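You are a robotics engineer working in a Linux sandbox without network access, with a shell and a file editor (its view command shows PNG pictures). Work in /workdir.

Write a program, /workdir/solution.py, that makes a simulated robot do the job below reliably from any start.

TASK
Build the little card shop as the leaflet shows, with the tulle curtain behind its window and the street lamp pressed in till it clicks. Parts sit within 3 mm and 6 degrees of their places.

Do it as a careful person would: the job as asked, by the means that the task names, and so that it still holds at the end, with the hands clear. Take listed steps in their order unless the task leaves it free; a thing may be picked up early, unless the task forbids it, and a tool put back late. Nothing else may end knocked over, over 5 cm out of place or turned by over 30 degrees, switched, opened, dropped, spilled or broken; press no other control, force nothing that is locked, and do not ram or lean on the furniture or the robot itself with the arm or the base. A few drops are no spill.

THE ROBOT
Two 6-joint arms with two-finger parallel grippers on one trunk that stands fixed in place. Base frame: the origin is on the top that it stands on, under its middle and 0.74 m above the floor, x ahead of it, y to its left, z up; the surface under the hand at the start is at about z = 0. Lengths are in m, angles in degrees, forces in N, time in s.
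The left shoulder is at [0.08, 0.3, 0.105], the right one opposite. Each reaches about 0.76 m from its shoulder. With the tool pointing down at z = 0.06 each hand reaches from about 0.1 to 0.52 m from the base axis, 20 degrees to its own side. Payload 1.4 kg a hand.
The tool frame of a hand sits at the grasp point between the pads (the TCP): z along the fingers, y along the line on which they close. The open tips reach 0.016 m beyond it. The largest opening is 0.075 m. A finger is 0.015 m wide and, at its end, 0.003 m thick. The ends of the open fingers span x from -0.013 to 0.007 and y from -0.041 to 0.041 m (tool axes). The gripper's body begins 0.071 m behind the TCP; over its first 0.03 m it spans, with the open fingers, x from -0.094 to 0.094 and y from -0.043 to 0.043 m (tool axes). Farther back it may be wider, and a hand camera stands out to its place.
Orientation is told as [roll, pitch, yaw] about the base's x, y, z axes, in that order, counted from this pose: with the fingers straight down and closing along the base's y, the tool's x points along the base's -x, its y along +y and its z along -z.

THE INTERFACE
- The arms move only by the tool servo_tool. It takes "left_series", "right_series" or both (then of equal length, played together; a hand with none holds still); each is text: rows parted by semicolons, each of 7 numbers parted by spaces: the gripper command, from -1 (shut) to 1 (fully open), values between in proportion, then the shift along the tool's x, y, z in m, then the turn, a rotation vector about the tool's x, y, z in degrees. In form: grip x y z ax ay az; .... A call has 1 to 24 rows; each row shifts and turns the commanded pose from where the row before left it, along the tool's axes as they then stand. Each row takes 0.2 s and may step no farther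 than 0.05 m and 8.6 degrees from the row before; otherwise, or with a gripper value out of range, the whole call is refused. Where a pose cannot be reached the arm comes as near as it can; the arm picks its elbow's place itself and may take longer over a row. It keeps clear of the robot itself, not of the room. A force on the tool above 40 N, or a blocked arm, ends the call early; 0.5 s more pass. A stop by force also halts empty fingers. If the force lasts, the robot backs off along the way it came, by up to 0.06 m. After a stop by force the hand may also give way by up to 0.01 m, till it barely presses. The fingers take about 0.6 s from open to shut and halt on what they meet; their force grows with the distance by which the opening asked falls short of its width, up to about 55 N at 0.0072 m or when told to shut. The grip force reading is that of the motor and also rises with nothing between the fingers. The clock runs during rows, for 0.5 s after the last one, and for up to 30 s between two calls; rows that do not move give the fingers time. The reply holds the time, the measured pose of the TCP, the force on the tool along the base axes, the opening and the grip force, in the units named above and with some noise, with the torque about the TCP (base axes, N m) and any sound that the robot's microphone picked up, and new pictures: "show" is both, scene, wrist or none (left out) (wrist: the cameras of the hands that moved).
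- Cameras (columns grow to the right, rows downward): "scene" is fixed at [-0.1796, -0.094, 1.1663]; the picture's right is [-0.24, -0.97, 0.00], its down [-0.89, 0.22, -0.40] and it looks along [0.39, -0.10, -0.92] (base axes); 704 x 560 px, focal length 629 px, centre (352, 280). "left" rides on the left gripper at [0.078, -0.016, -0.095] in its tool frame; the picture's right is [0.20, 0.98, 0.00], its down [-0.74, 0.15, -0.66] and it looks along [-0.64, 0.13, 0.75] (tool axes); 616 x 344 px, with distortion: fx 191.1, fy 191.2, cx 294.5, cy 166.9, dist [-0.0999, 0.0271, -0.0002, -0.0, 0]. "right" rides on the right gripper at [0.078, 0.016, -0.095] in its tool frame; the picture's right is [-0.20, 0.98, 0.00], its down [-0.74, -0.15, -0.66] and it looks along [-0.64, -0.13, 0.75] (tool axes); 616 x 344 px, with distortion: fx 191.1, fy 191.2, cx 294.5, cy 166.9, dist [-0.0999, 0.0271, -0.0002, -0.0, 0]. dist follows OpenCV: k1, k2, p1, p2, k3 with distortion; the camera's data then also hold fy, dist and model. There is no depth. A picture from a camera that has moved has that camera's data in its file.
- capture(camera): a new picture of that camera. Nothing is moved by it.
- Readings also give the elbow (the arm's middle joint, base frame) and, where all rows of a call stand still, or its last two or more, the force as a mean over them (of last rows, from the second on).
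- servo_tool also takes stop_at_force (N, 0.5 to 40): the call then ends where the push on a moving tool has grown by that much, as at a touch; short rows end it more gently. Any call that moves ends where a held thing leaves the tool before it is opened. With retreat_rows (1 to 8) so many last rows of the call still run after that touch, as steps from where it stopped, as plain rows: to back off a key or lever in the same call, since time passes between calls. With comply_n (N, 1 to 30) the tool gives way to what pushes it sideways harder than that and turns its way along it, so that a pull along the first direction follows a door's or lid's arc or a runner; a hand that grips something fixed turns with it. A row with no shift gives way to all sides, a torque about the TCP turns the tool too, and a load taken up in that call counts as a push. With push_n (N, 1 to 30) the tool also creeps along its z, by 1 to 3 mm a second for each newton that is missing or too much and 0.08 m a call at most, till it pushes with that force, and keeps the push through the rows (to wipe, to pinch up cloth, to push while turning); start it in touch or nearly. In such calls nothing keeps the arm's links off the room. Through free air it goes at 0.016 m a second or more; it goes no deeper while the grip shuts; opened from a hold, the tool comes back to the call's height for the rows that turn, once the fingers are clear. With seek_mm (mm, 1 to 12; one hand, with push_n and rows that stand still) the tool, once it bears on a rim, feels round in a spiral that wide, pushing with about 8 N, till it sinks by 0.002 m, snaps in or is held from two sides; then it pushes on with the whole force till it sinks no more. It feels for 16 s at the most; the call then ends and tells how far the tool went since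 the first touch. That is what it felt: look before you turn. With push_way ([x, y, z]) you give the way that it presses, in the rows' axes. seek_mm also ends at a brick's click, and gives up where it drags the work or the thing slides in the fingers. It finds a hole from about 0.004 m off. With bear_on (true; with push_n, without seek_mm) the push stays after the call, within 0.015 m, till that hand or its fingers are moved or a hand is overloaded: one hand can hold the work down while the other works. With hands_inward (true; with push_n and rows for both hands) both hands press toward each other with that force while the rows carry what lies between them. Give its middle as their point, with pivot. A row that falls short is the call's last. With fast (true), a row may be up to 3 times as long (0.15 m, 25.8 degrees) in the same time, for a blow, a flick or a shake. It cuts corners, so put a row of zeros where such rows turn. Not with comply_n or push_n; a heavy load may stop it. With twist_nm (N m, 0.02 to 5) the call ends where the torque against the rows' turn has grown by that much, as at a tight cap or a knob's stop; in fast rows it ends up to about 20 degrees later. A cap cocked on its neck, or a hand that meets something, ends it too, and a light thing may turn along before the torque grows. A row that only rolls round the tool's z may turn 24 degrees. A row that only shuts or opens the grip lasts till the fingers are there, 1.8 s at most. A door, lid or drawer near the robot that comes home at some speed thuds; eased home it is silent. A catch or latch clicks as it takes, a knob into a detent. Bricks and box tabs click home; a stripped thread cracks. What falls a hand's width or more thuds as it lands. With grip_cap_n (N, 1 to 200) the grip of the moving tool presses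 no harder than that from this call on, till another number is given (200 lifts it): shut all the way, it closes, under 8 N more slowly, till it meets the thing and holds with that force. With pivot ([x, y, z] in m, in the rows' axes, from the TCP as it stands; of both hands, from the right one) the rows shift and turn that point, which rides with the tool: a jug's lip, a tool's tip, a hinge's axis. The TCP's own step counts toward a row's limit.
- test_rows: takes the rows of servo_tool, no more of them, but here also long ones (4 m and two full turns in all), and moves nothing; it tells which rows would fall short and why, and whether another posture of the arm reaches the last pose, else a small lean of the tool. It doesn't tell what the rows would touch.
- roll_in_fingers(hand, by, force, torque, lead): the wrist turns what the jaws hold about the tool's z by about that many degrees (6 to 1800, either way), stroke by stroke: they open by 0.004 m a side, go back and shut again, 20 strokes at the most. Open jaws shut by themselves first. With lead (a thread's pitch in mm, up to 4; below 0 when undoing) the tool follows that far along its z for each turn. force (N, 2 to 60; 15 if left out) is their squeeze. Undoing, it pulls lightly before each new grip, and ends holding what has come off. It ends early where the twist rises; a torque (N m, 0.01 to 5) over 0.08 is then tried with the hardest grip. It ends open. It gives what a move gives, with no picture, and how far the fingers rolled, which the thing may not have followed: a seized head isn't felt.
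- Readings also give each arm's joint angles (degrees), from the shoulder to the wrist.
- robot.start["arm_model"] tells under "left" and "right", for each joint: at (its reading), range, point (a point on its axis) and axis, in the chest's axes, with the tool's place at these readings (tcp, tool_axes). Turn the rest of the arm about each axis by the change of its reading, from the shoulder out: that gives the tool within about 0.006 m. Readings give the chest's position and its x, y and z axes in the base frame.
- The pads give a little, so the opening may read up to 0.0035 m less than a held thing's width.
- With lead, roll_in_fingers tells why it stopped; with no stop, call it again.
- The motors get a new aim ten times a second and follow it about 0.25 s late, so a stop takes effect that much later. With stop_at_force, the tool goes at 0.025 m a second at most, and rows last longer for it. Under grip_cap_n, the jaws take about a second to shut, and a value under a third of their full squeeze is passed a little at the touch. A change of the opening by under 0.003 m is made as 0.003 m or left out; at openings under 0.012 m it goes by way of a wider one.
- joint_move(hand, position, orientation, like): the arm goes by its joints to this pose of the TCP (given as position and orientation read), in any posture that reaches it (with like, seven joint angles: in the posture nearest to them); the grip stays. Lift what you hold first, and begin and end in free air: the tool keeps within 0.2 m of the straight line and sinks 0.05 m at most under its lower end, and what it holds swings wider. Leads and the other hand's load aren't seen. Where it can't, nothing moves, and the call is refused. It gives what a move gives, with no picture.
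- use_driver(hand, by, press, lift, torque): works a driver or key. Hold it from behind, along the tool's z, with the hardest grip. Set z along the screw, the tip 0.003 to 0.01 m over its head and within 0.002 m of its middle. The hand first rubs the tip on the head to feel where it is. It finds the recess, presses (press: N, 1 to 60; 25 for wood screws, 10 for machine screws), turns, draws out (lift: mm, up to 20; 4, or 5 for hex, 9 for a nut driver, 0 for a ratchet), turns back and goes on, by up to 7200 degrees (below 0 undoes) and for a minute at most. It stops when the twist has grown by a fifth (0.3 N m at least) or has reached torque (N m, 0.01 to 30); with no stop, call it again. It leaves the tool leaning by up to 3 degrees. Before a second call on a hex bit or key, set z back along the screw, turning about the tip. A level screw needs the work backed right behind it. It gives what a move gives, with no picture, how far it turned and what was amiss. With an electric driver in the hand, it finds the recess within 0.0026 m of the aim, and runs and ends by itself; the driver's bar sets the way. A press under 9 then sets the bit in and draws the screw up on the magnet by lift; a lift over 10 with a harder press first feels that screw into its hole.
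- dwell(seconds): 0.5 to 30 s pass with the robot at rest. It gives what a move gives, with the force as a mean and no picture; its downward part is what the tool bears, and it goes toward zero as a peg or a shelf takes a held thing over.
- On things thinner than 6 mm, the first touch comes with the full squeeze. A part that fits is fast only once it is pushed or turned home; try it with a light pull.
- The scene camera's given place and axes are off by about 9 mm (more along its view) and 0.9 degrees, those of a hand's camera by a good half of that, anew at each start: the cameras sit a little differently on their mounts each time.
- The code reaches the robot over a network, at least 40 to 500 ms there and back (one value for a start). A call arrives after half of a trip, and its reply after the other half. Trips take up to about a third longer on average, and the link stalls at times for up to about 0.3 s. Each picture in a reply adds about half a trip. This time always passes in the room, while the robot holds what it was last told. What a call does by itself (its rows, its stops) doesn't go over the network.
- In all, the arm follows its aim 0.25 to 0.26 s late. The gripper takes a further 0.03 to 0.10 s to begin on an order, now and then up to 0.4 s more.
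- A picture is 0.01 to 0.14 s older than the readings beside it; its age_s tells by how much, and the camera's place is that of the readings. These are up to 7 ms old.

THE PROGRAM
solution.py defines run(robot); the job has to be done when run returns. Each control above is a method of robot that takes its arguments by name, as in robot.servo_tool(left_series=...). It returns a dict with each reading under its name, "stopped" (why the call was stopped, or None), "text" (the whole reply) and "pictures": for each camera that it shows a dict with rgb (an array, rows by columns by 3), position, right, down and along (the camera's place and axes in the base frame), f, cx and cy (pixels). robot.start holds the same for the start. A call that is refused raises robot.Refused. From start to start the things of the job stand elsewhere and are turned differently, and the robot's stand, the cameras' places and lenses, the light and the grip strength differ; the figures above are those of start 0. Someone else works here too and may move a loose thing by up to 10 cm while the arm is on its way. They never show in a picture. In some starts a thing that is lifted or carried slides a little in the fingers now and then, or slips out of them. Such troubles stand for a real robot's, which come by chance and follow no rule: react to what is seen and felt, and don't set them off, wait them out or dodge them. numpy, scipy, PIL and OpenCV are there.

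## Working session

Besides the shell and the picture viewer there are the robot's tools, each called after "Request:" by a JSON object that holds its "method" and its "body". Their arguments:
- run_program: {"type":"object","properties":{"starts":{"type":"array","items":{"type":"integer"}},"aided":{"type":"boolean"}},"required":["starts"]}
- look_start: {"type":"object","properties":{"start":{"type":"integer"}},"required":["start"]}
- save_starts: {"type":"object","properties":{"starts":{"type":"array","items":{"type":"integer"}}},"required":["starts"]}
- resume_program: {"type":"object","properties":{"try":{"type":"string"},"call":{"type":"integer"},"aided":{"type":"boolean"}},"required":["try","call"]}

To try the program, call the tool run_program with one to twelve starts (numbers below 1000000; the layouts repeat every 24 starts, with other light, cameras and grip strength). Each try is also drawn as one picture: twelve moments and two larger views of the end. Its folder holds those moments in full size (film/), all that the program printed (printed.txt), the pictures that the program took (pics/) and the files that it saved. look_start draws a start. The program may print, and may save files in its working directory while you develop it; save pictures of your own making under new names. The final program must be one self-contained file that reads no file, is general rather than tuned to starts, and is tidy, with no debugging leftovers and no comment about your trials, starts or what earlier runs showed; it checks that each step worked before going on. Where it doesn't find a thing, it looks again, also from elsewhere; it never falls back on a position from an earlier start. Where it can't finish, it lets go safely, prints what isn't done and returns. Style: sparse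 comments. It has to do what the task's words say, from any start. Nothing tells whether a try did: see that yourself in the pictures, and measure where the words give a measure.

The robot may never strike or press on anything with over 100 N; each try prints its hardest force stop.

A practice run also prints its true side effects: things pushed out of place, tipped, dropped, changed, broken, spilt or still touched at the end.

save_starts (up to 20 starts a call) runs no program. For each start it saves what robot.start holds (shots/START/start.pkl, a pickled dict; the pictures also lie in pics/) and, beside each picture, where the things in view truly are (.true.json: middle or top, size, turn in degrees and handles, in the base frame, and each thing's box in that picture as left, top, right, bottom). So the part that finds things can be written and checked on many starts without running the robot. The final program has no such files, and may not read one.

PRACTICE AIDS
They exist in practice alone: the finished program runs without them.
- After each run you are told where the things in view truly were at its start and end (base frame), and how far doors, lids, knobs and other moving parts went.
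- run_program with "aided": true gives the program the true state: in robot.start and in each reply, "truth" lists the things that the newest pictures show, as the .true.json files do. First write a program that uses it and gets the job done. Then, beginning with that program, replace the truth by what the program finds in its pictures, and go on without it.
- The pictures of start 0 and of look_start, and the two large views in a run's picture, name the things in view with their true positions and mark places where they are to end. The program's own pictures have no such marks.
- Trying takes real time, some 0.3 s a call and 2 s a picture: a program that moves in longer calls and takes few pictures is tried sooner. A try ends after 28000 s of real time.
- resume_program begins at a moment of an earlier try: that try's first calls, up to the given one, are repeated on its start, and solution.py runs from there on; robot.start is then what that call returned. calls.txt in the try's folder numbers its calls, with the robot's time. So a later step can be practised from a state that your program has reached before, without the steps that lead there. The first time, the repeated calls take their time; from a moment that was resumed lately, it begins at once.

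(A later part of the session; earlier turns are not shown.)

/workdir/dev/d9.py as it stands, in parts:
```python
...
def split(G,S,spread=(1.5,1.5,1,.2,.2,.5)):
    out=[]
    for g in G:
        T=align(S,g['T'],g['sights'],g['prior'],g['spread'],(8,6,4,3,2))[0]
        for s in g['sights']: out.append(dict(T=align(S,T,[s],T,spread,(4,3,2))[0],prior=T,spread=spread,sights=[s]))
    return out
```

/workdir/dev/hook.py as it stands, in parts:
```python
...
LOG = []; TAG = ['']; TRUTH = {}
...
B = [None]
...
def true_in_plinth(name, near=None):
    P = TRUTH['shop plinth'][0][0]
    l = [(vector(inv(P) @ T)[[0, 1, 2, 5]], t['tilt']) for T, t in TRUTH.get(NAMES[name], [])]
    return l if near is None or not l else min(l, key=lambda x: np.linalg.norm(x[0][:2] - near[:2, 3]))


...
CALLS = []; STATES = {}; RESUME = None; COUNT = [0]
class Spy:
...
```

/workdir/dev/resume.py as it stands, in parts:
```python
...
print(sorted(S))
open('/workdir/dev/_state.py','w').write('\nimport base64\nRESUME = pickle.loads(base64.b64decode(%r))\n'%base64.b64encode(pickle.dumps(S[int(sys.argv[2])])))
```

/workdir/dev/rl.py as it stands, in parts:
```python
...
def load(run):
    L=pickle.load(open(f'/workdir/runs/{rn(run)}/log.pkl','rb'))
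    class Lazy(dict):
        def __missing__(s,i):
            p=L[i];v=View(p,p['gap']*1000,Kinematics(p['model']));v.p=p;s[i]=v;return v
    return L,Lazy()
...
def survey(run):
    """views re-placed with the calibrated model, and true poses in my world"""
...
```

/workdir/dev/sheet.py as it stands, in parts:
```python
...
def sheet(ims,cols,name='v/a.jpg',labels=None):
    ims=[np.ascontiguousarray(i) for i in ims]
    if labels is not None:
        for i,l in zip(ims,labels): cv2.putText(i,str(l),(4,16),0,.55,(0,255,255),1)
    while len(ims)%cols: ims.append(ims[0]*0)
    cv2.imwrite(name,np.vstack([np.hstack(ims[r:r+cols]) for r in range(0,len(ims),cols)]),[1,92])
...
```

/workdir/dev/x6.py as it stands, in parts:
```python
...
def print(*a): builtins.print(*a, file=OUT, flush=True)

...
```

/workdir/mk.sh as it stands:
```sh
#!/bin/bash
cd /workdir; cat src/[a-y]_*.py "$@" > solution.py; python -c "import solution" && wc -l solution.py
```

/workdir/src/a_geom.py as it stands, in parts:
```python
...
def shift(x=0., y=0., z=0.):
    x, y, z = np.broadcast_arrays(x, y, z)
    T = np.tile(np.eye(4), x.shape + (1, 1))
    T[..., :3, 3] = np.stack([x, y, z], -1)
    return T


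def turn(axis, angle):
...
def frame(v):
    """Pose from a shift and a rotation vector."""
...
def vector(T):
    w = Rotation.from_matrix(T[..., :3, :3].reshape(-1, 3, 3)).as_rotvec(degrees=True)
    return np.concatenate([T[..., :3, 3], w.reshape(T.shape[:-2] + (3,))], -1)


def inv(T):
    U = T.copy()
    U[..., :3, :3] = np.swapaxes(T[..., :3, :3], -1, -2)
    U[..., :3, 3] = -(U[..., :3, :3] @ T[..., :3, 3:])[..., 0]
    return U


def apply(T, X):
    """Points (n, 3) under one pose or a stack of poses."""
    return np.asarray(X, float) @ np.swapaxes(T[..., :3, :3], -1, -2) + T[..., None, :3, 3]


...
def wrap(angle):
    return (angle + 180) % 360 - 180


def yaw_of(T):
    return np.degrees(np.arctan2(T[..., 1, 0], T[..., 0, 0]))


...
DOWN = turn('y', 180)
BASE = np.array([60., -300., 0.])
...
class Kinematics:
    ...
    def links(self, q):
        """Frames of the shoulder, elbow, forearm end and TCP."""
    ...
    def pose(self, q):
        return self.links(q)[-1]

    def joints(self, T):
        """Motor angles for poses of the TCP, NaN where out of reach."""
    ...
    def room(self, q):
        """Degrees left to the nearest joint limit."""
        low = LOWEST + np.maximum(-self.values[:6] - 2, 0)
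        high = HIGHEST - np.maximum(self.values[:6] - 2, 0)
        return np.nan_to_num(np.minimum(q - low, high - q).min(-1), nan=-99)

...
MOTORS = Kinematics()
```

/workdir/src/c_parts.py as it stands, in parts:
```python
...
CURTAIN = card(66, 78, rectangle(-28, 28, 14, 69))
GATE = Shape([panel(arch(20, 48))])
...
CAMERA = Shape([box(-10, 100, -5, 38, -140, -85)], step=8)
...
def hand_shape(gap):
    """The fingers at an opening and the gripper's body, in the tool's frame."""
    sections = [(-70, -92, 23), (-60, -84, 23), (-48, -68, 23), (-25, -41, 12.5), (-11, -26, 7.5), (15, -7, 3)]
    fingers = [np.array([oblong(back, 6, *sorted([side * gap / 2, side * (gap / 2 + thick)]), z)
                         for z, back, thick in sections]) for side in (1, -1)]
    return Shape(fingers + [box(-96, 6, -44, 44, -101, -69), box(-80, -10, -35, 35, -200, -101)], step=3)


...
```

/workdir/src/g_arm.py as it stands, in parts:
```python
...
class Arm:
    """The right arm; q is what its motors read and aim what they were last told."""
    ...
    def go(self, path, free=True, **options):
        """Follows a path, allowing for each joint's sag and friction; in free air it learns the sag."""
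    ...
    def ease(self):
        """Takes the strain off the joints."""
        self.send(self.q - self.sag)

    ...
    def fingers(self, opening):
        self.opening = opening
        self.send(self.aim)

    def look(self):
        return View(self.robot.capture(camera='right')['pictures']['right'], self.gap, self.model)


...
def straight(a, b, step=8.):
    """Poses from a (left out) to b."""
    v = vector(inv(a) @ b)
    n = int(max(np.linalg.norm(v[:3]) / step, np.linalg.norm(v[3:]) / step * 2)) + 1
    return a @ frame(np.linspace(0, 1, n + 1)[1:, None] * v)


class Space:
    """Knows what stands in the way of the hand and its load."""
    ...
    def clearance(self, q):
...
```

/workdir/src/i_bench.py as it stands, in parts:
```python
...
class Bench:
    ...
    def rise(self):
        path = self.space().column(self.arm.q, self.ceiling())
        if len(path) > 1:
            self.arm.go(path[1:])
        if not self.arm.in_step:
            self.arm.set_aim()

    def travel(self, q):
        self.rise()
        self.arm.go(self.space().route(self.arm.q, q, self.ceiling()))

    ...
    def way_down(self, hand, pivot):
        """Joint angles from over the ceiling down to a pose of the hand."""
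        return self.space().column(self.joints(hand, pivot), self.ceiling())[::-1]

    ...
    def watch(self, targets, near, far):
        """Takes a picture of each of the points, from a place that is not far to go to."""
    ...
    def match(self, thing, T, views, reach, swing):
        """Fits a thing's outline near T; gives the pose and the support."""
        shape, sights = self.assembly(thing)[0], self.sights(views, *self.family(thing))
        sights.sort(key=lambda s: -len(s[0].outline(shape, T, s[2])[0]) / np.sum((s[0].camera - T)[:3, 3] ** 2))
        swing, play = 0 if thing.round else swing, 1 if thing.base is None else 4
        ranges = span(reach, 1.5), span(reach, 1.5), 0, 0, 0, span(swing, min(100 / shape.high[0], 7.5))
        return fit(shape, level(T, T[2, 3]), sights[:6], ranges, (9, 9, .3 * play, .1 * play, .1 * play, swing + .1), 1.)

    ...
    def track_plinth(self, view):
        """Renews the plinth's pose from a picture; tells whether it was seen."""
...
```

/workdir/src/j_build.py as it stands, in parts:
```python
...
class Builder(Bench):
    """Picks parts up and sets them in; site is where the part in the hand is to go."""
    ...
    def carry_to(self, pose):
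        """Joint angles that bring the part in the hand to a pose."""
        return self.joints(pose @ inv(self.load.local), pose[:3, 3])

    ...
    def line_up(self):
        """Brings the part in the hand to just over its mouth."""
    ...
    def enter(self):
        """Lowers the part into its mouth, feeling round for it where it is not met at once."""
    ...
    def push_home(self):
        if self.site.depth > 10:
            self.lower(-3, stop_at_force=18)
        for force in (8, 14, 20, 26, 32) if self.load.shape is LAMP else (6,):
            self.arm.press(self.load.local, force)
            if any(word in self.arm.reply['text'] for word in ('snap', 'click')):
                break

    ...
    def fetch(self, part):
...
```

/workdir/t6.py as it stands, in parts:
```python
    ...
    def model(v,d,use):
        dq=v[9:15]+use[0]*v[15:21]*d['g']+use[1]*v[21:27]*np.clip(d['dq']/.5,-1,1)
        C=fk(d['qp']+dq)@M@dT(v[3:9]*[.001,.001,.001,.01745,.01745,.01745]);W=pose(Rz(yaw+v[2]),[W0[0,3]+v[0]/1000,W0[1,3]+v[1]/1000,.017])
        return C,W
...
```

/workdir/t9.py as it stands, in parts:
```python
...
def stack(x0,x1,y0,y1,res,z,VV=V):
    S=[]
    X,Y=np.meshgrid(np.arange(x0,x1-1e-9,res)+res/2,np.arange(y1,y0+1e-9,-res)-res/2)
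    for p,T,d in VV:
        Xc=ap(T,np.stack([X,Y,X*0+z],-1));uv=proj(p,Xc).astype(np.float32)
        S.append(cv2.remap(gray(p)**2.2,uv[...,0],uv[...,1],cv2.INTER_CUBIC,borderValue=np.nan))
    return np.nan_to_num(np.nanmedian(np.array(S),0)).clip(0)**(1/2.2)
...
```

```bash
cd /workdir && cat src/a_geom.py src/f_calib.py
```

```text
"""Builds the little card shop with the right arm and its hand camera.

Lengths are in mm and angles in degrees; poses are 4x4 matrices.
"""
import functools
import itertools
import math

import cv2
import numpy as np
from scipy.optimize import least_squares
from scipy.spatial import cKDTree
from scipy.spatial.transform import Rotation


# ---------------------------------------------------------------- poses

def shift(x=0., y=0., z=0.):
    x, y, z = np.broadcast_arrays(x, y, z)
    T = np.tile(np.eye(4), x.shape + (1, 1))
    T[..., :3, 3] = np.stack([x, y, z], -1)
    return T


def turn(axis, angle):
    a = np.radians(angle)
    i, j = {'x': (1, 2), 'y': (2, 0), 'z': (0, 1)}[axis]
    T = np.tile(np.eye(4), np.shape(a) + (1, 1))
    T[..., i, i] = T[..., j, j] = np.cos(a)
    T[..., j, i], T[..., i, j] = np.sin(a), -np.sin(a)
    return T


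def frame(v):
    """Pose from a shift and a rotation vector."""
    v = np.asarray(v, float)
    T = shift(v[..., 0], v[..., 1], v[..., 2])
    R = Rotation.from_rotvec(v[..., 3:].reshape(-1, 3), degrees=True).as_matrix()
    T[..., :3, :3] = R.reshape(v.shape[:-1] + (3, 3))
    return T


def vector(T):
    w = Rotation.from_matrix(T[..., :3, :3].reshape(-1, 3, 3)).as_rotvec(degrees=True)
    return np.concatenate([T[..., :3, 3], w.reshape(T.shape[:-2] + (3,))], -1)


def inv(T):
    U = T.copy()
    U[..., :3, :3] = np.swapaxes(T[..., :3, :3], -1, -2)
    U[..., :3, 3] = -(U[..., :3, :3] @ T[..., :3, 3:])[..., 0]
    return U


def apply(T, X):
    """Points (n, 3) under one pose or a stack of poses."""
    return np.asarray(X, float) @ np.swapaxes(T[..., :3, :3], -1, -2) + T[..., None, :3, 3]


def unit(v):
    return v / (np.linalg.norm(v, axis=-1, keepdims=True) + 1e-12)


def wrap(angle):
    return (angle + 180) % 360 - 180


def yaw_of(T):
    return np.degrees(np.arctan2(T[..., 1, 0], T[..., 0, 0]))


def tilt_of(T):
    return np.degrees(np.arccos(np.clip(T[..., 2, 2], -1, 1)))


def level(T, z):
    return shift(T[0, 3], T[1, 3], z) @ turn('z', yaw_of(T))


def grid(*axes):
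    return np.stack(np.meshgrid(*axes, indexing='ij'), -1).reshape(-1, len(axes)).astype(float)


def span(reach, step):
    n = round(reach / step)
    return np.arange(-n, n + 1) * step


# ---------------------------------------------------------------- the arm

DOWN = turn('y', 180)
BASE = np.array([60., -300., 0.])
WRIST_TO_TCP = shift(44, 0, 166.3)
LOWEST = np.array([-148, -88, 27, -88, 2, -118.])
HIGHEST = np.array([173, 118, 175, 88, 178, 118.])
MOUNT = np.array([[-.20277, -.73895, -.64252, 76.71], [.97923, -.15286, -.13323, 16.4],
                  [.00023, -.65619, .7546, -93.86], [0, 0, 0, 1]])
MOUNT = frame(vector(MOUNT))


class Kinematics:
    """The arm as its motors read it or, given a calibration, as it truly stands.

    A calibration holds six joint offsets, the camera's shift and turn on its mount,
    and the height and lean of the arm's stand.
    """

    def __init__(self, calibration=None):
        self.values = x = np.zeros(15) if calibration is None else calibration
        self.give = 0 if calibration is None else np.array([0, .35, 0, -.48, -.35, 0])
        self.mount = MOUNT @ frame(x[6:12])
        self.stand = shift(*BASE) @ shift(230) @ frame([0, 0, *x[12:], 0]) @ shift(-230)

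    def error(self, q):
        lean = q - 90 * np.eye(6)[4]
        lean[..., 3] = q[..., 1:4].sum(-1) - 180
        return self.values[:6] + self.give * np.sin(np.radians(lean))

    def links(self, q):
        """Frames of the shoulder, elbow, forearm end and TCP."""
        q = np.asarray(q, float)
        q = np.moveaxis(q + self.error(q), -1, 0)
        shoulder = self.stand @ turn('z', q[0]) @ shift(20, 0, 105) @ turn('y', q[1])
        elbow = shoulder @ shift(0, 0, 264) @ turn('y', q[2] - 90)
        forearm = elbow @ shift(245, 0, 60) @ turn('y', q[3] - 90)
        wrist = forearm @ shift(0, 0, -74) @ turn('x', 90 - q[4]) @ turn('z', -q[5]) @ DOWN
        return shoulder, elbow, forearm, wrist @ WRIST_TO_TCP

    def pose(self, q):
        return self.links(q)[-1]

    def joints(self, T):
        """Motor angles for poses of the TCP, NaN where out of reach."""
        W = inv(self.stand) @ T @ inv(WRIST_TO_TCP)
        x, y, z = np.moveaxis(W[..., :3, 3], -1, 0)
        swing = np.degrees(np.arctan2(y, x))
        M = turn('z', -swing) @ W @ DOWN
        pitch = np.arctan2(M[..., 0, 2], M[..., 2, 2])
        out, up = np.hypot(x, y) - 20 + 74 * np.sin(pitch), z - 105 + 74 * np.cos(pitch)
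        a, b = 264, math.hypot(245, 60)
        cos = (out ** 2 + up ** 2 - a * a - b * b) / (2 * a * b)
        bend = np.arccos(np.where(np.abs(cos) < 1.01, cos.clip(-1, 1), np.nan))
        q2 = np.degrees(np.arctan2(out, up) - np.arctan2(b * np.sin(bend), a + b * np.cos(bend)))
        q3 = np.degrees(bend + math.atan2(60, 245))
        q = np.stack([swing, q2, q3, np.degrees(pitch) + 180 - q2 - q3,
                      90 + np.degrees(np.arcsin(np.clip(M[..., 1, 2], -1, 1))),
                      -np.degrees(np.arctan2(M[..., 1, 0], M[..., 1, 1]))], -1)
        return q - self.error(q - self.values[:6])

    def room(self, q):
        """Degrees left to the nearest joint limit."""
        low = LOWEST + np.maximum(-self.values[:6] - 2, 0)
        high = HIGHEST - np.maximum(self.values[:6] - 2, 0)
        return np.nan_to_num(np.minimum(q - low, high - q).min(-1), nan=-99)

    def jacobian(self, q, point):
        """Motion, in its own axes, of a frame fixed to the tool, per degree of each joint."""
        return vector(inv(self.pose(q) @ point) @ self.pose(q + .01 * np.eye(6)) @ point).T / .01


MOTORS = Kinematics()


# ---------------------------------------------------------------- calibration

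JOINT_PLAY = np.array([.12, .04, .04, .04, .05, .06])
USUAL = np.r_[np.zeros(14), -.9]
SPREAD = np.array([.01, 1, 1, 2.5, 2.5, 2.5, 3, 3, 10, .5, .5, .5, 1, .3, .5])


def floor_covariance(view, model):
    """How far the plinth as seen may lie from where the joint readings put it."""
    J = model.jacobian(view.q, model.mount @ view.board[0]) * JOINT_PLAY
    return view.board[1] + J @ J.T + np.diag([.2, .2, .2, .03, .03, .03]) ** 2


def calibrate(model, views):
    """Fits the arm to pictures of the plinth at rest; also gives each picture's misfit."""
    q, seen = np.array([v.q for v in views]), np.array([v.board[0] for v in views])
    white = np.linalg.inv(np.linalg.cholesky([floor_covariance(v, model) for v in views]))
    start = level(model.pose(q[-1]) @ model.mount @ seen[-1], 0)

    def misfit(x):
        arm = Kinematics(x[:15])
        plinth = start @ shift(*x[15:17]) @ turn('z', x[17])
        return (white @ vector(inv(arm.pose(q) @ arm.mount @ seen) @ plinth)[..., None]).ravel()
    x = least_squares(lambda x: np.r_[misfit(x), (x[:15] - USUAL) / SPREAD],
                      np.r_[model.values, 0, 0, 0], loss='soft_l1', f_scale=2).x
    return Kinematics(x[:15]), np.sqrt((misfit(x).reshape(-1, 6) ** 2).mean(1))
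```

```bash
cd /workdir && cat > dev/x7.py <<'E'

import pickle, time
def run(robot):
    arm = Arm(robot); rng = np.random.default_rng(int(abs(robot.start['right_position'][0]) * 1e5)); out = []; t0 = time.time()
    while len(out) < 450 and time.time() - t0 < 300:
        r, a, z = rng.uniform(50, 190), rng.uniform(-100, 50), rng.uniform(22, 130)
        T = shift(*BASE) @ turn('z', a) @ shift(r, 0, z) @ turn('z', rng.uniform(-180, 180)) @ turn('y', rng.uniform(-45, 45)) @ turn('x', rng.uniform(-30, 30) * (rng.random() < .3)) @ DOWN
        q = MOTORS.joints(T)
        if MOTORS.room(q) < 1: continue
        gap = rng.choice([10, 40])
        c = Space(MOTORS, [], gap).clearance(q)[0]
        if not -8 < c < 50: continue
        mid = np.r_[q[0], 25, 100, 55, q[4:]]
        path = np.vstack([np.linspace(arm.q, mid, 8), np.linspace(mid, q, 9)[1:]]); P = MOTORS.pose(path)
        rows = ['%.4f %.6f %.6f %.6f %.4f %.4f %.4f' % (gap / 37.5 - 1, *v[:3] / 1000, *v[3:]) for v in vector(inv(P[:-1]) @ P[1:])]
        try: text = robot.test_rows(right_series=';'.join(rows))['text']
        except robot.Refused as e: text = 'REFUSED ' + str(e)
        out.append((q, gap, c, text, path))
    pickle.dump(out, open('rows.pkl', 'wb'))
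E
./mk.sh dev/x7.py
```

```text
1540 solution.py
```

Request:
{"method": "run_program", "body": {"starts": [2,4,6], "aided": true}}

```text
start 2: the program ran to its end; ended at 193 s after 450 calls; force stops 0; side effects: none; picture: runs/023_start2/film.png
truly, at the start (base frame, m): shop plinth middle [0.256, -0.348, 0.051], turned -97.0 degrees; striped rear wall middle [0.438, -0.128, 0.048], turned -90.0 degrees; short side wall middle [0.27, -0.168, 0.048], turned -90.0 degrees; short side wall middle [0.326, -0.088, 0.048], turned -90.0 degrees; shop front wall middle [0.382, -0.128, 0.048], turned -90.0 degrees; tulle curtain middle [0.214, -0.168, 0.045], turned -90.0 degrees; arched gate middle [0.212, -0.078, 0.04], turned -90.0 degrees; little shop counter middle [0.402, -0.458, 0.017], turned 118.0 degrees; little rose pot middle [0.44, -0.37, 0.016], turned 174.0 degrees; little rose pot middle [0.073, -0.577, 0.016], turned 152.0 degrees; lattice roof middle [0.381, -0.652, 0.023], turned -106.0 degrees; roof sign middle [0.268, -0.083, 0.024], turned -90.0 degrees; brick chimney middle [0.233, -0.552, 0.017], turned 106.0 degrees; little street lamp middle [0.277, -0.646, 0.038], turned 87.0 degrees; blue house page middle [0.37, 0.295, 0.005], turned -92.0 degrees; card shop leaflet middle [0.581, -0.356, 0.133], turned -87.0 degrees
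truly, at the end (base frame, m): shop plinth middle [0.256, -0.348, 0.051], turned -97.0 degrees; striped rear wall middle [0.438, -0.128, 0.048], turned -90.0 degrees; short side wall middle [0.27, -0.168, 0.048], turned -90.0 degrees; short side wall middle [0.326, -0.088, 0.048], turned -90.0 degrees; shop front wall middle [0.382, -0.128, 0.048], turned -90.0 degrees; tulle curtain middle [0.214, -0.168, 0.045], turned -90.0 degrees; arched gate middle [0.212, -0.078, 0.04], turned -90.0 degrees; little shop counter middle [0.402, -0.458, 0.017], turned 118.0 degrees; little rose pot middle [0.44, -0.37, 0.016], turned 174.0 degrees; little rose pot middle [0.073, -0.577, 0.016], turned 152.0 degrees; lattice roof middle [0.381, -0.652, 0.023], turned -106.0 degrees; roof sign middle [0.268, -0.083, 0.024], turned -90.0 degrees; brick chimney middle [0.233, -0.552, 0.017], turned 106.0 degrees; little street lamp middle [0.277, -0.646, 0.038], turned 87.0 degrees; blue house page middle [0.37, 0.295, 0.005], turned -92.0 degrees; card shop leaflet middle [0.581, -0.356, 0.133], turned -87.0 degrees

start 4: the program ran to its end; ended at 51 s after 450 calls; force stops 0; side effects: none; picture: runs/023_start4/film.png
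truly, at the start (base frame, m): shop plinth middle [0.337, -0.335, 0.051], turned 175.0 degrees; striped rear wall middle [0.41, -0.138, 0.048], turned -95.0 degrees; short side wall middle [0.239, -0.164, 0.048], turned -95.0 degrees; short side wall middle [0.301, -0.089, 0.048], turned -95.0 degrees; shop front wall middle [0.354, -0.133, 0.048], turned -95.0 degrees; tulle curtain middle [0.183, -0.159, 0.045], turned -95.0 degrees; arched gate middle [0.189, -0.069, 0.04], turned -95.0 degrees; little dress form middle [0.095, -0.414, 0.035], turned 62.0 degrees; little shop counter middle [0.26, -0.564, 0.017], turned -137.0 degrees; little rose pot middle [0.145, -0.435, 0.016], turned -12.0 degrees; little rose pot middle [0.057, -0.574, 0.016], turned -46.0 degrees; lattice roof middle [0.374, -0.565, 0.023], turned 82.0 degrees; roof sign middle [0.245, -0.079, 0.024], turned -95.0 degrees; brick chimney middle [0.195, -0.534, 0.017], turned 122.0 degrees; little street lamp middle [0.194, -0.576, 0.038], turned 107.0 degrees; blue house page middle [0.37, 0.295, 0.005], turned -92.0 degrees
truly, at the end (base frame, m): shop plinth middle [0.337, -0.335, 0.051], turned 175.0 degrees; striped rear wall middle [0.41, -0.138, 0.048], turned -95.0 degrees; short side wall middle [0.239, -0.164, 0.048], turned -95.0 degrees; short side wall middle [0.301, -0.089, 0.048], turned -95.0 degrees; shop front wall middle [0.354, -0.133, 0.048], turned -95.0 degrees; tulle curtain middle [0.183, -0.159, 0.045], turned -95.0 degrees; arched gate middle [0.189, -0.069, 0.04], turned -95.0 degrees; little dress form middle [0.095, -0.414, 0.035], turned 62.0 degrees; little shop counter middle [0.26, -0.564, 0.017], turned -137.0 degrees; little rose pot middle [0.145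, -0.435, 0.016], turned -12.0 degrees; little rose pot middle [0.057, -0.574, 0.016], turned -46.0 degrees; lattice roof middle [0.374, -0.565, 0.023], turned 82.0 degrees; roof sign middle [0.245, -0.079, 0.024], turned -95.0 degrees; brick chimney middle [0.195, -0.534, 0.017], turned 122.0 degrees; little street lamp middle [0.194, -0.576, 0.038], turned 107.0 degrees; blue house page middle [0.37, 0.295, 0.005], turned -92.0 degrees

start 6: the program ran to its end; ended at 111 s after 450 calls; force stops 0; side effects: none; picture: runs/023_start6/film.png
truly, at the start (base frame, m): shop plinth middle [0.285, -0.32, 0.051], turned -90.0 degrees; striped rear wall middle [0.414, -0.07, 0.048], turned -86.0 degrees; short side wall middle [0.249, -0.122, 0.048], turned -86.0 degrees; short side wall middle [0.299, -0.038, 0.048], turned -86.0 degrees; shop front wall middle [0.358, -0.074, 0.048], turned -86.0 degrees; tulle curtain middle [0.193, -0.125, 0.045], turned -86.0 degrees; arched gate middle [0.185, -0.036, 0.04], turned -86.0 degrees; little dress form middle [0.417, -0.288, 0.035], turned 30.0 degrees; little shop counter middle [0.154, -0.274, 0.017], turned 148.0 degrees; little rose pot middle [0.344, -0.517, 0.016], turned 39.0 degrees; little rose pot middle [0.286, -0.51, 0.016], turned -66.0 degrees; lattice roof middle [0.382, -0.674, 0.023], turned 83.0 degrees; roof sign middle [0.242, -0.037, 0.024], turned -86.0 degrees; brick chimney middle [0.136, -0.518, 0.017], turned 112.0 degrees; little street lamp middle [0.246, -0.641, 0.038], turned 111.0 degrees; blue house page middle [0.37, 0.345, 0.005], turned -92.0 degrees
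truly, at the end (base frame, m): shop plinth middle [0.285, -0.32, 0.051], turned -90.0 degrees; striped rear wall middle [0.414, -0.07, 0.048], turned -86.0 degrees; short side wall middle [0.249, -0.122, 0.048], turned -86.0 degrees; short side wall middle [0.299, -0.038, 0.048], turned -86.0 degrees; shop front wall middle [0.358, -0.074, 0.048], turned -86.0 degrees; tulle curtain middle [0.193, -0.125, 0.045], turned -86.0 degrees; arched gate middle [0.185, -0.036, 0.04], turned -86.0 degrees; little dress form middle [0.417, -0.288, 0.035], turned 30.0 degrees; little shop counter middle [0.154, -0.274, 0.017], turned 148.0 degrees; little rose pot middle [0.344, -0.517, 0.016], turned 39.0 degrees; little rose pot middle [0.286, -0.51, 0.016], turned -66.0 degrees; lattice roof middle [0.382, -0.674, 0.023], turned 83.0 degrees; roof sign middle [0.242, -0.037, 0.024], turned -86.0 degrees; brick chimney middle [0.136, -0.518, 0.017], turned 112.0 degrees; little street lamp middle [0.246, -0.641, 0.038], turned 111.0 degrees; blue house page middle [0.37, 0.345, 0.005], turned -92.0 degrees
```

```bash
cd /workdir && cat > /tmp/r1.py <<'E'
import sys; sys.path.insert(0,'/workdir/dev')
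from rl import *
import re,collections
D=sum([pickle.load(open(f,'rb')) for f in glob.glob('runs/023_*/rows.pkl')],[])
print(collections.Counter(re.sub(r'[\d.]+','N',d[3])[:200] for d in D).most_common(8))
bad=np.array(["body" in d[3] or 'itself' in d[3] for d in D]);c=np.array([d[2] for d in D])
for lo in range(-8,50,4): k=(c>=lo)&(c<lo+4);print(lo,k.sum(),bad[k].mean().round(2))
print([d[3] for d in D if 'body' in d[3]][:3])
E
python /tmp/r1.py
```

```text
[('every row is in reach', 889), ("right hand would fall short: row N (row N: the arm would meet the robot's body; short by N m and N degrees; no clear posture reaches the last pose from here)", 138), ("right hand would fall short: row N, N (row N: the arm would meet the robot's body; short by N m and N degrees; no clear posture reaches the last pose from here)", 81), ("right hand would fall short: row N (row N: the arm would meet the robot's body; short by N m and N degrees; no clear posture reaches the last pose from here; it does with the tool turned by [N, N, N] ", 47), ("right hand would fall short: row N (row N: the arm would meet the robot's body; short by N m and N degrees; no clear posture reaches the last pose from here; it does with the tool turned by [-N, N, N]", 44), ("right hand would fall short: row N (row N: the arm would meet the robot's body; short by N m and N degrees; no clear posture reaches the last pose from here; it does with the tool turned by [-N, N, -N", 36), ("right hand would fall short: row N (row N: the arm would meet the robot's body; short by N m and N degrees; no clear posture reaches the last pose from here; it does with the tool turned by [N, N, -N]", 29), ("right hand would fall short: row N (row N: the arm would meet the robot's body; short by N m and N degrees; no clear posture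 reaches the last pose from here; it does with the tool turned by [N, -N, N]", 20)]
-8 59 0.81
-4 92 0.91
0 69 0.71
4 82 0.79
8 90 0.67
12 78 0.62
16 77 0.43
20 81 0.33
24 71 0.27
28 651 0.04
32 0 nan
36 0 nan
40 0 nan
44 0 nan
48 0 nan
["right hand would fall short: row 15 (row 15: the arm would meet the robot's body; short by 0.009 m and 0.0 degrees; no clear posture reaches the last pose from here)", "right hand would fall short: row 15 (row 15: the arm would meet the robot's body; short by 0.016 m and 0.0 degrees; no clear posture reaches the last pose from here)", "right hand would fall short: row 15 (row 15: the arm would meet the robot's body; short by 0.013 m and 0.0 degrees; no clear posture reaches the last pose from here; it does with the tool turned by [-13.0, 7.0, 0.0] degrees about the base axes)"]/tmp/r1.py:7: RuntimeWarning: Mean of empty slice.
  for lo in range(-8,50,4): k=(c>=lo)&(c<lo+4);print(lo,k.sum(),bad[k].mean().round(2))
numpy/_core/_methods.py:144: RuntimeWarning: invalid value encountered in scalar divide
  ret = ret.dtype.type(ret / rcount)
```

```bash
cd /workdir && cat > /tmp/r2.py <<'E'
import sys; sys.path.insert(0,'/workdir/dev')
from rl import *
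import re
from scipy.optimize import minimize
D=sum([pickle.load(open(f,'rb')) for f in sorted(glob.glob('runs/023_*/rows.pkl'))],[])
Q=[];Y=[]
for q,gap,c,t,path in D:
    m=re.match(r'right hand would fall short: row ([\d, ]+)',t)
    rows=[int(x) for x in m.group(1).replace(' ','').split(',') if x] if m else []
    if rows and 'body' not in t: continue
    for r in (13,14,15): Q.append(path[r]);Y.append(r in rows)
Q=np.array(Q);Y=np.array(Y);print(len(Y),Y.mean())
sh,el,fo,H=MOTORS.links(Q)
F=shift(*BASE)@turn('z',Q[:,0])
def feats(S,prm):
    X=apply(H,S[:,:3]);a=X-BASE
    d1=np.hypot(np.maximum(np.hypot(a[...,0],a[...,1])-prm[0],0),np.maximum(a[...,2]-prm[1],0))
    b=(inv(sh)[:,None,:3,:3]@X[...,None])[...,0]+inv(sh)[:,None,:3,3]
    d2=np.linalg.norm(b-np.clip(b,[0,0,prm[3]],[0,0,264]),axis=-1)-prm[2]
    c=np.abs(a-[0,0,0])-[prm[4],prm[5],prm[6]];d3=np.linalg.norm(np.maximum(c,0),axis=-1)
    return np.stack([d1,d2,d3],-1)-S[:,3,None]
def loss(x):
    d=feats(x[7:].reshape(-1,4),x[:7]).reshape(len(Y),-1);m=-np.log(np.exp(-d.clip(-40,200)/1.5).sum(1))*1.5
    return np.logaddexp(0,np.where(Y,m,-m)/1.5).mean()+2e-6*((x-x0)**2).sum()
x0=np.r_[45,80,35,0,40,102,8, 0,0,0,20, -20,0,-45,40, -50,0,-85,55, -45,0,-150,50, 70,15,-110,45, 20,15,-115,40, -80,0,-80,30, -40,30,-80,30,-40,-30,-80,30].astype(float)
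r=minimize(loss,x0,method='L-BFGS-B',options=dict(maxiter=150,eps=1e-3));x=r.x
d=feats(x[7:].reshape(-1,4),x[:7]);m=d.reshape(len(Y),-1).min(1);print(r.fun,x[:7]);print(x[7:].reshape(-1,4))
for lo in range(-12,20,2): k=(m>=lo)&(m<lo+2);print(lo,k.sum(),Y[k].sum())
print('>20',Y[m>20].sum())
k=Y&(m<0);print(np.bincount(d[k].reshape(k.sum(),-1).argmin(1),minlength=d[0].size).reshape(-1,3))
pickle.dump((Q,Y),open('v/self.pkl','wb'))
E
time python /tmp/r2.py
```

```text
4050 0.14716049382716048
0.11753453624511032 [40.22 79.96 37.01 10.29 24.7  92.41 52.13]
[[  -2.87  -33.99    0.86   25.44]
 [ -15.88   26.18  -10.57   38.3 ]
 [ -50.88    3.41  -78.37   78.55]
 [ -45.02    0.02 -150.     49.98]
 [  80.34   20.98 -131.47   26.87]
 [  19.66    8.   -113.36   34.43]
 [ -80.     -0.    -80.     30.01]
 [ -11.8    31.49  -70.99   47.9 ]
 [  -7.29  -42.34  -66.18   34.48]]
-12 36 36
-10 37 36
-8 57 56
-6 42 34
-4 60 50
-2 54 31
0 52 20
2 75 8
4 61 7
6 66 1
8 89 3
10 69 1
12 84 0
14 86 1
16 85 0
18 90 2
>20 5
[[ 8 25 99]
 [ 0 28 54]
 [ 3 87 50]
 [ 0  0  0]
 [ 0 69  2]
 [ 0  1  0]
 [ 0  0  0]
 [ 0 55  0]
 [ 0 65  2]]
real	0m31.201s
user	0m31.990s
sys	0m5.375s
```

```bash
cd /workdir && cat > /tmp/r3.py <<'E'
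import sys; sys.path.insert(0,'/workdir/dev')
from rl import *
from scipy.optimize import minimize
Q,Y=pickle.load(open('v/self.pkl','rb'))
sh,el,fo,H=MOTORS.links(Q)
# hand surface points
P=np.vstack([hand_shape(25).points[::12],CAMERA.points[::4]]);grp=np.r_[np.zeros(len(hand_shape(25).points[::12])),np.ones(len(CAMERA.points[::4]))];print(len(P))
X=apply(H,P).astype(np.float32)
rho=np.hypot(X[...,0]-60,X[...,1]+300);z=X[...,2]
import matplotlib
E
python - <<'E'
import sys; sys.path.insert(0,'/workdir/dev')
from rl import *
Q,Y=pickle.load(open('v/self.pkl','rb'))
sh,el,fo,H=MOTORS.links(Q)
a=hand_shape(25).points[::3];b=CAMERA.points;P=np.vstack([a,b]);print(len(P))
ims=[]
# free space swept by feasible poses: (radial, z) in the frame turning with joint 1, and top views in the fixed frame
for name,sel in (('hand',slice(0,len(a))),('cam',slice(len(a),None))):
    X=apply(H[~Y],P[sel]);L=apply(inv(shift(*BASE)@turn('z',Q[~Y,0]))@H[~Y],P[sel])
    im=np.zeros((600,600,3),np.uint8);k=np.abs(L[...,1])<25
    im[(599-L[k][:,2]*2).astype(int).clip(0,599),(L[k][:,0]*2+100).astype(int).clip(0,599)]=255;im[:,100]=(0,0,255);im[::100]=(0,255,0);im[:,::100,1]=255;ims.append(im)
    for z0,z1 in ((0,40),(40,80),(80,130)):
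        im=np.zeros((600,600,3),np.uint8);k=(X[...,2]>z0)&(X[...,2]<z1);W=X[k]-BASE
        im[(300-W[:,0]*2).astype(int).clip(0,599),(300-W[:,1]*2).astype(int).clip(0,599)]=255;im[::100]=(0,255,0);im[:,::100]=(0,255,0);ims.append(im)
sheet([cv2.resize(i,(450,450),interpolation=cv2.INTER_AREA) for i in ims],4,'v/a.jpg')
E
```

```text
618
```

View /workdir/v/a.jpg

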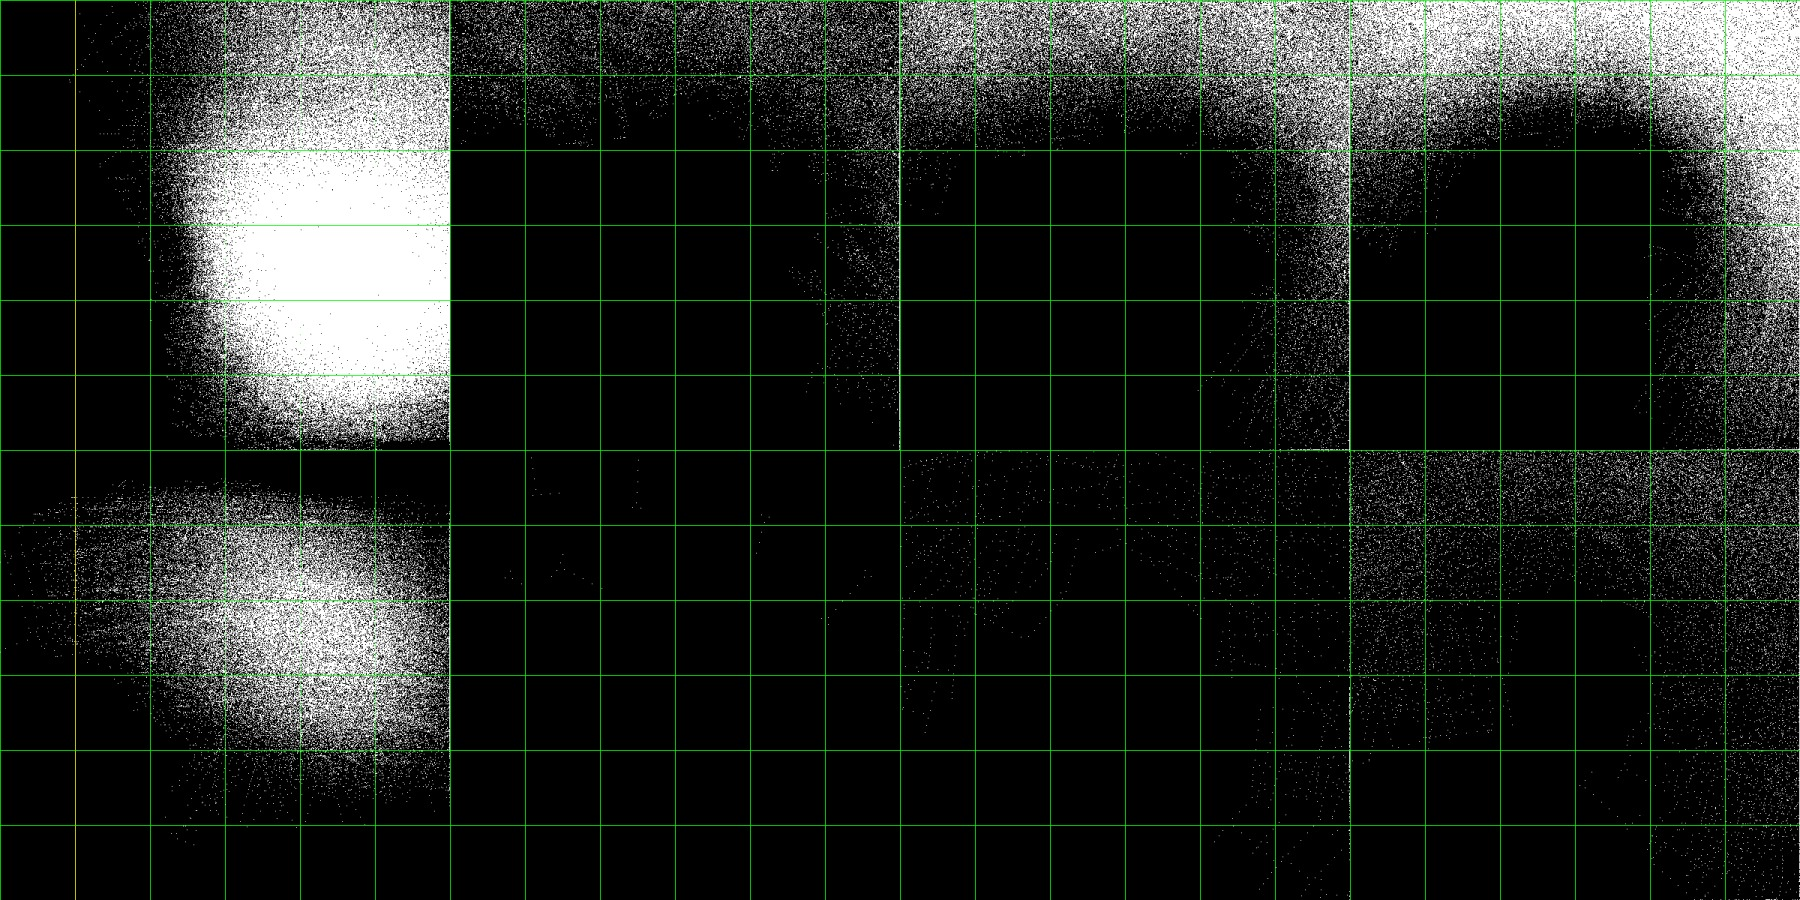

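```bash
cd /workdir && cat > /tmp/r3.py <<'E'
import sys; sys.path.insert(0,'/workdir/dev')
from rl import *
Q,Y=pickle.load(open('v/self.pkl','rb'))
sh,el,fo,H=MOTORS.links(Q)
a=hand_shape(25).points
G={'tips':a[a[:,2]>-30][::3],'upper':a[(a[:,2]<=-30)&(a[:,2]>-69)][::3],'body':a[(a[:,2]<=-69)&(a[:,2]>-102)][::2],'motor':a[a[:,2]<=-102][::2],'cam':CAMERA.points}
F={}
for g,P in G.items():
    X=apply(H,P)-BASE;rho=np.hypot(X[...,0],X[...,1])
    F[g,'cyl']=np.hypot(rho,np.maximum(X[...,2]-60,0)).min(1)
    F[g,'plate']=np.linalg.norm(np.maximum(np.abs(X)-[40,100,20],0),axis=-1).min(1)
    b=apply(inv(sh)@H,P);F[g,'arm']=np.linalg.norm(b-np.clip(b,0,[0,0,264]),axis=-1).min(1)
    F[g,'sh']=np.linalg.norm(b-np.clip(b,[0,-30,0],[0,30,0]),axis=-1).min(1)
keys=list(F);A=np.array([F[k] for k in keys]).T
th=np.zeros(len(keys))
def cost(th):
    p=(A<th).any(1);return (Y&~p).sum()*2+(p&~Y).sum()
for it in range(12):
    best=None
    for j in range(len(keys)):
        for t in np.arange(0,130,1.):
            u=th.copy();u[j]=t;c=cost(u)
            if best is None or c<best[0]: best=c,u,j
    if best[0]>=cost(th): break
    th=best[1];p=(A<th).any(1);print(keys[best[2]],th[best[2]],'miss',(Y&~p).sum(),'false',(p&~Y).sum())
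m=(A-th)[:,th>0].min(1)
for lo in range(-12,24,3): k=(m>=lo)&(m<lo+3);print(lo,k.sum(),Y[k].sum())
k=Y&(m>8);print(np.c_[Q[k],H[k][:,:3,3]-BASE,m[k]].round(0))
E
python /tmp/r3.py
```

```text
('upper', 'cyl') 107.0 miss 125 false 172
('cam', 'arm') 25.0 miss 97 false 178
('tips', 'plate') 25.0 miss 65 false 199
('upper', 'cyl') 103.0 miss 83 false 141
('upper', 'arm') 67.0 miss 69 false 147
('upper', 'plate') 43.0 miss 61 false 156
('body', 'sh') 59.0 miss 56 false 159
('upper', 'cyl') 0.0 miss 80 false 103
('tips', 'plate') 30.0 miss 63 false 127
('tips', 'cyl') 72.0 miss 59 false 128
('body', 'sh') 60.0 miss 54 false 134
('cam', 'cyl') 59.0 miss 52 false 134
-12 63 50
-9 70 54
-6 84 50
-3 99 56
0 83 10
3 98 9
6 112 10
9 118 9
12 109 4
15 126 1
18 122 1
21 130 0
[[ -85.  -15.  132.   70.   87.   23.   37. -127.   70.    9.]
 [ -92.    3.  130.   79.   72.   26.   65. -102.   74.   12.]
 [ -60.  -17.  134.   73.   99.  -40.   11. -125.   75.   11.]
 [ -87.  -21.  137.   56.   89.   -7.    7. -161.   53.    8.]
 [-137.  -14.  138.   73.   69.   46.  -11. -134.   75.   11.]
 [ -22.  -22.  137.   55.   89.   -7.  156.  -65.   57.   13.]
 [  86.  -16.  128.   76.  100.  -45.   70.  131.   98.   37.]
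 [  86.  -23.  132.   79.  100.  -45.   67.   97.   98.   10.]
 [ -72.  -12.  131.   76.   87.    9.   46.  -94.   75.    9.]
 [-118.  -25.  138.   69.   85.   73.  -13. -148.   68.   16.]
 [-118.    6.  128.   75.   70.   32.   11. -148.   66.   15.]
 [  96.   -4.  130.   75.  107.  -59.   70.  144.   74.   24.]
 [  96.   -9.  135.   78.  107.  -59.   74.  110.   78.   20.]
 [ -68.  -25.  139.   68.   97.  -67.   -7. -143.   64.   10.]
 [  20.  -15.  135.   59.  118.   -4.  168.  -25.   68.   11.]
 [ 113.  -12.  132.   79.  115.  -43.   47.  140.  104.   33.]
 [-120.  -30.  140.   68.   63.    7.   17. -131.   88.   11.]
 [  98.   -5.  132.   68.  125.  -60.  104.  172.   92.   47.]
 [  98.  -10.  138.   71.  125.  -60.  109.  141.   91.   29.]
 [-119.  -30.  141.   68.   86.   87.  -18. -147.   63.   12.]
 [ 108.  -18.  138.   64.  130.  -45.   83.  168.  106.   39.]
 [ 108.  -25.  144.   66.  130.  -45.   93.  138.   98.   10.]
 [  97.  -13.  125.   77.  117.  -62.   89.  167.  125.   71.]
 [  97.  -19.  130.   81.  117.  -62.   94.  135.  128.   43.]
 [  97.  -25.  134.   85.  117.  -62.   97.  103.  128.   15.]]
```

```bash
cd /workdir && sed -i 's/hand_shape(25)/hand_shape(75)/; s/^sh,el/k=Q[:,0]<55;Q,Y=Q[k],Y[k]\nsh,el/' /tmp/r3.py && python /tmp/r3.py | head -40
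```

```text
('tips', 'cyl') 83.0 miss 159 false 141
('tips', 'plate') 23.0 miss 95 false 195
('cam', 'arm') 25.0 miss 59 false 202
('body', 'arm') 51.0 miss 33 false 208
('tips', 'cyl') 74.0 miss 55 false 128
('tips', 'arm') 46.0 miss 47 false 129
('tips', 'cyl') 64.0 miss 56 false 105
('upper', 'arm') 45.0 miss 50 false 109
('cam', 'cyl') 59.0 miss 47 false 109
('motor', 'plate') 78.0 miss 42 false 115
('upper', 'cyl') 62.0 miss 41 false 115
-12 76 61
-9 76 54
-6 56 39
-3 86 50
0 99 13
3 94 7
6 109 7
9 122 7
12 114 5
15 111 2
18 120 0
21 129 0
[[ -85.  -15.  132.   70.   87.   23.   37. -127.   70.   13.]
 [ -71.   12.  123.   83.   80.    1.   64.  -92.   72.    9.]
 [ -92.    3.  130.   79.   72.   26.   65. -102.   74.   15.]
 [ -60.  -17.  134.   73.   99.  -40.   11. -125.   75.   15.]
 [ -87.  -21.  137.   56.   89.   -7.    7. -161.   53.    8.]
 [-137.  -14.  138.   73.   69.   46.  -11. -134.   75.   12.]
 [ -22.  -22.  137.   55.   89.   -7.  156.  -65.   57.   13.]
 [ -97.   -3.  133.   76.   73.   26.   55. -102.   69.    9.]
 [-107.    0.  130.   78.   79.   20.   16. -109.   71.   11.]
 [ -72.  -12.  131.   76.   87.    9.   46.  -94.   75.   10.]
 [ -86.   -2.  128.   84.   72. -105.   19. -132.   55.   13.]
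 [-118.  -25.  138.   69.   85.   73.  -13. -148.   68.   10.]
 [-118.    6.  128.   75.   70.   32.   11. -148.   66.   10.]
 [ -96.  -40.  142.   68.   95.   24.   -6. -106.   70.   12.]
 [  20.  -15.  135.   59.  118.   -4.  168.  -25.   68.   11.]
 [-120.  -30.  140.   68.   63.    7.   17. -131.   88.   14.]]
```

```bash
cd /workdir && cat > dev/x8.py <<'E'

import builtins
def print(*a): builtins.print(*a, file=OUT, flush=True)
def save(): pickle.dump((CALLS, STATES), open('calls.pkl', 'wb'))
def tl(b, name):
    b.arm.look(); LOG.clear(); t = true_in_plinth(name, np.eye(4)); home = {'curtain': -8, 'gate': -39}[name]
    return '%+3d(y%+.1f yaw%+.0f)' % (t[1], t[0][1] - home, wrap(t[0][3] * 2) / 2)

def twist(b, angle):
    arm = b.arm; T = b.load.pose
    goal = shift(*T[:3, 3]) @ turn('z', angle - wrap(2 * (yaw_of(T) - yaw_of(b.site.pose))) / 2) @ shift(*-T[:3, 3]) @ T
    arm.go([b.carry_to(U) for U in straight(T, goal, 2)], free=False)

def bump(b, speed):
    arm = b.arm; arm.opening = 26
    for side in (0, 180):
        H = b.plinth.pose @ shift(-72, 62, 108) @ turn('z', side) @ DOWN
        if arm.model.room(arm.model.joints(H)) > 4: break
    way = b.way_down(H, H[:3, 3]); b.travel(way[0]); b.track_plinth(arm.look())
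    H = b.plinth.pose @ shift(-72, 62, 108) @ turn('z', side) @ DOWN; arm.go(b.way_down(H, H[:3, 3]))
    for a, c in ((0, 9), (9, -9), (-9, 0)):
        ys = np.linspace(a, c, int(abs(c - a) / speed / .2) + 2)[1:]
        arm.go([b.joints(H @ shift(y=y), H[:3, 3]) for y in ys], free=False)
    b.rise(); b.watch([apply(b.plinth.pose, [(0, -20, 40)])[0]], 170, 240); b.track_plinth(arm.look())

def run(robot):
    global OUT; OUT = open('dev.txt', 'w')
    robot = Spy(robot); b = B[0] = Builder(robot); arm = b.arm
    try:
        b.survey(); cards = [p for p in b.parts if p.shape in (CURTAIN, GATE)]
        k0 = int(abs(robot.start['right_position'][0]) * 1e5)
        for trial in range(5):
            angle, eased = [(0, 1), (3, 1), (3, 0), (5, 1), (5, 2)][(trial + k0) % 5]; line = []
            for part in cards:
                try:
                    if part.base is b.rack:
                        b.fetch(part); part.grasp = None
                    else:
                        g = inv(part.loc); H = part.pose @ g; arm.opening = 36
                        b.travel(b.way_down(H, H[:3, 3])[0]); b.track_plinth(arm.look()); H = part.pose @ g
                        arm.go(b.way_down(H, H[:3, 3])); arm.fingers(0); arm.ease(); b.site = part.site
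                        b.load, b.grip = part, arm.gap; part.base, part.local = arm, inv(arm.pose) @ part.pose; part.local = frame(vector(part.local @ g) * [1, 0, 1, 0, 1, 0]) @ inv(g); b.shown = part.local
                        arm.go(arm.model.joints(straight(arm.pose, shift(z=16) @ arm.pose, 4))); b.rise()
                    b.line_up(); b.enter(); b.push_home(); part.site = b.site
                    if not hasattr(part, 'loc'): part.loc = part.local
                    if eased == 2: arm.ease()
                    if angle: twist(b, angle)
                    r0 = vector(inv(b.site.pose) @ part.pose)
                    if eased: arm.ease(); arm.ease()
                    r = vector(inv(b.site.pose) @ part.pose); t0 = tl(b, part.name)
                    arm.fingers(14); b.load, part.base, part.local = None, b.site.host, b.site.local
                    t1 = tl(b, part.name); b.rise(); t2 = tl(b, part.name)
                    print('  ', part.name, angle, eased, r0[[1, 3, 5]], r[[1, 2, 3, 5]], t0, t1, t2)
                except Trouble as e: print('   trouble', e); raise
            for speed in (10, 25):
                bump(b, speed); line += [tl(b, p.name) for p in cards]
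            print('BUMP', angle, eased, *line)
    except Exception:
        import traceback; print('CRASH', traceback.format_exc())
    finally:
        save(); OUT.close()
E
./mk.sh dev/hook.py dev/x8.py
```

```text
1673 solution.py
```

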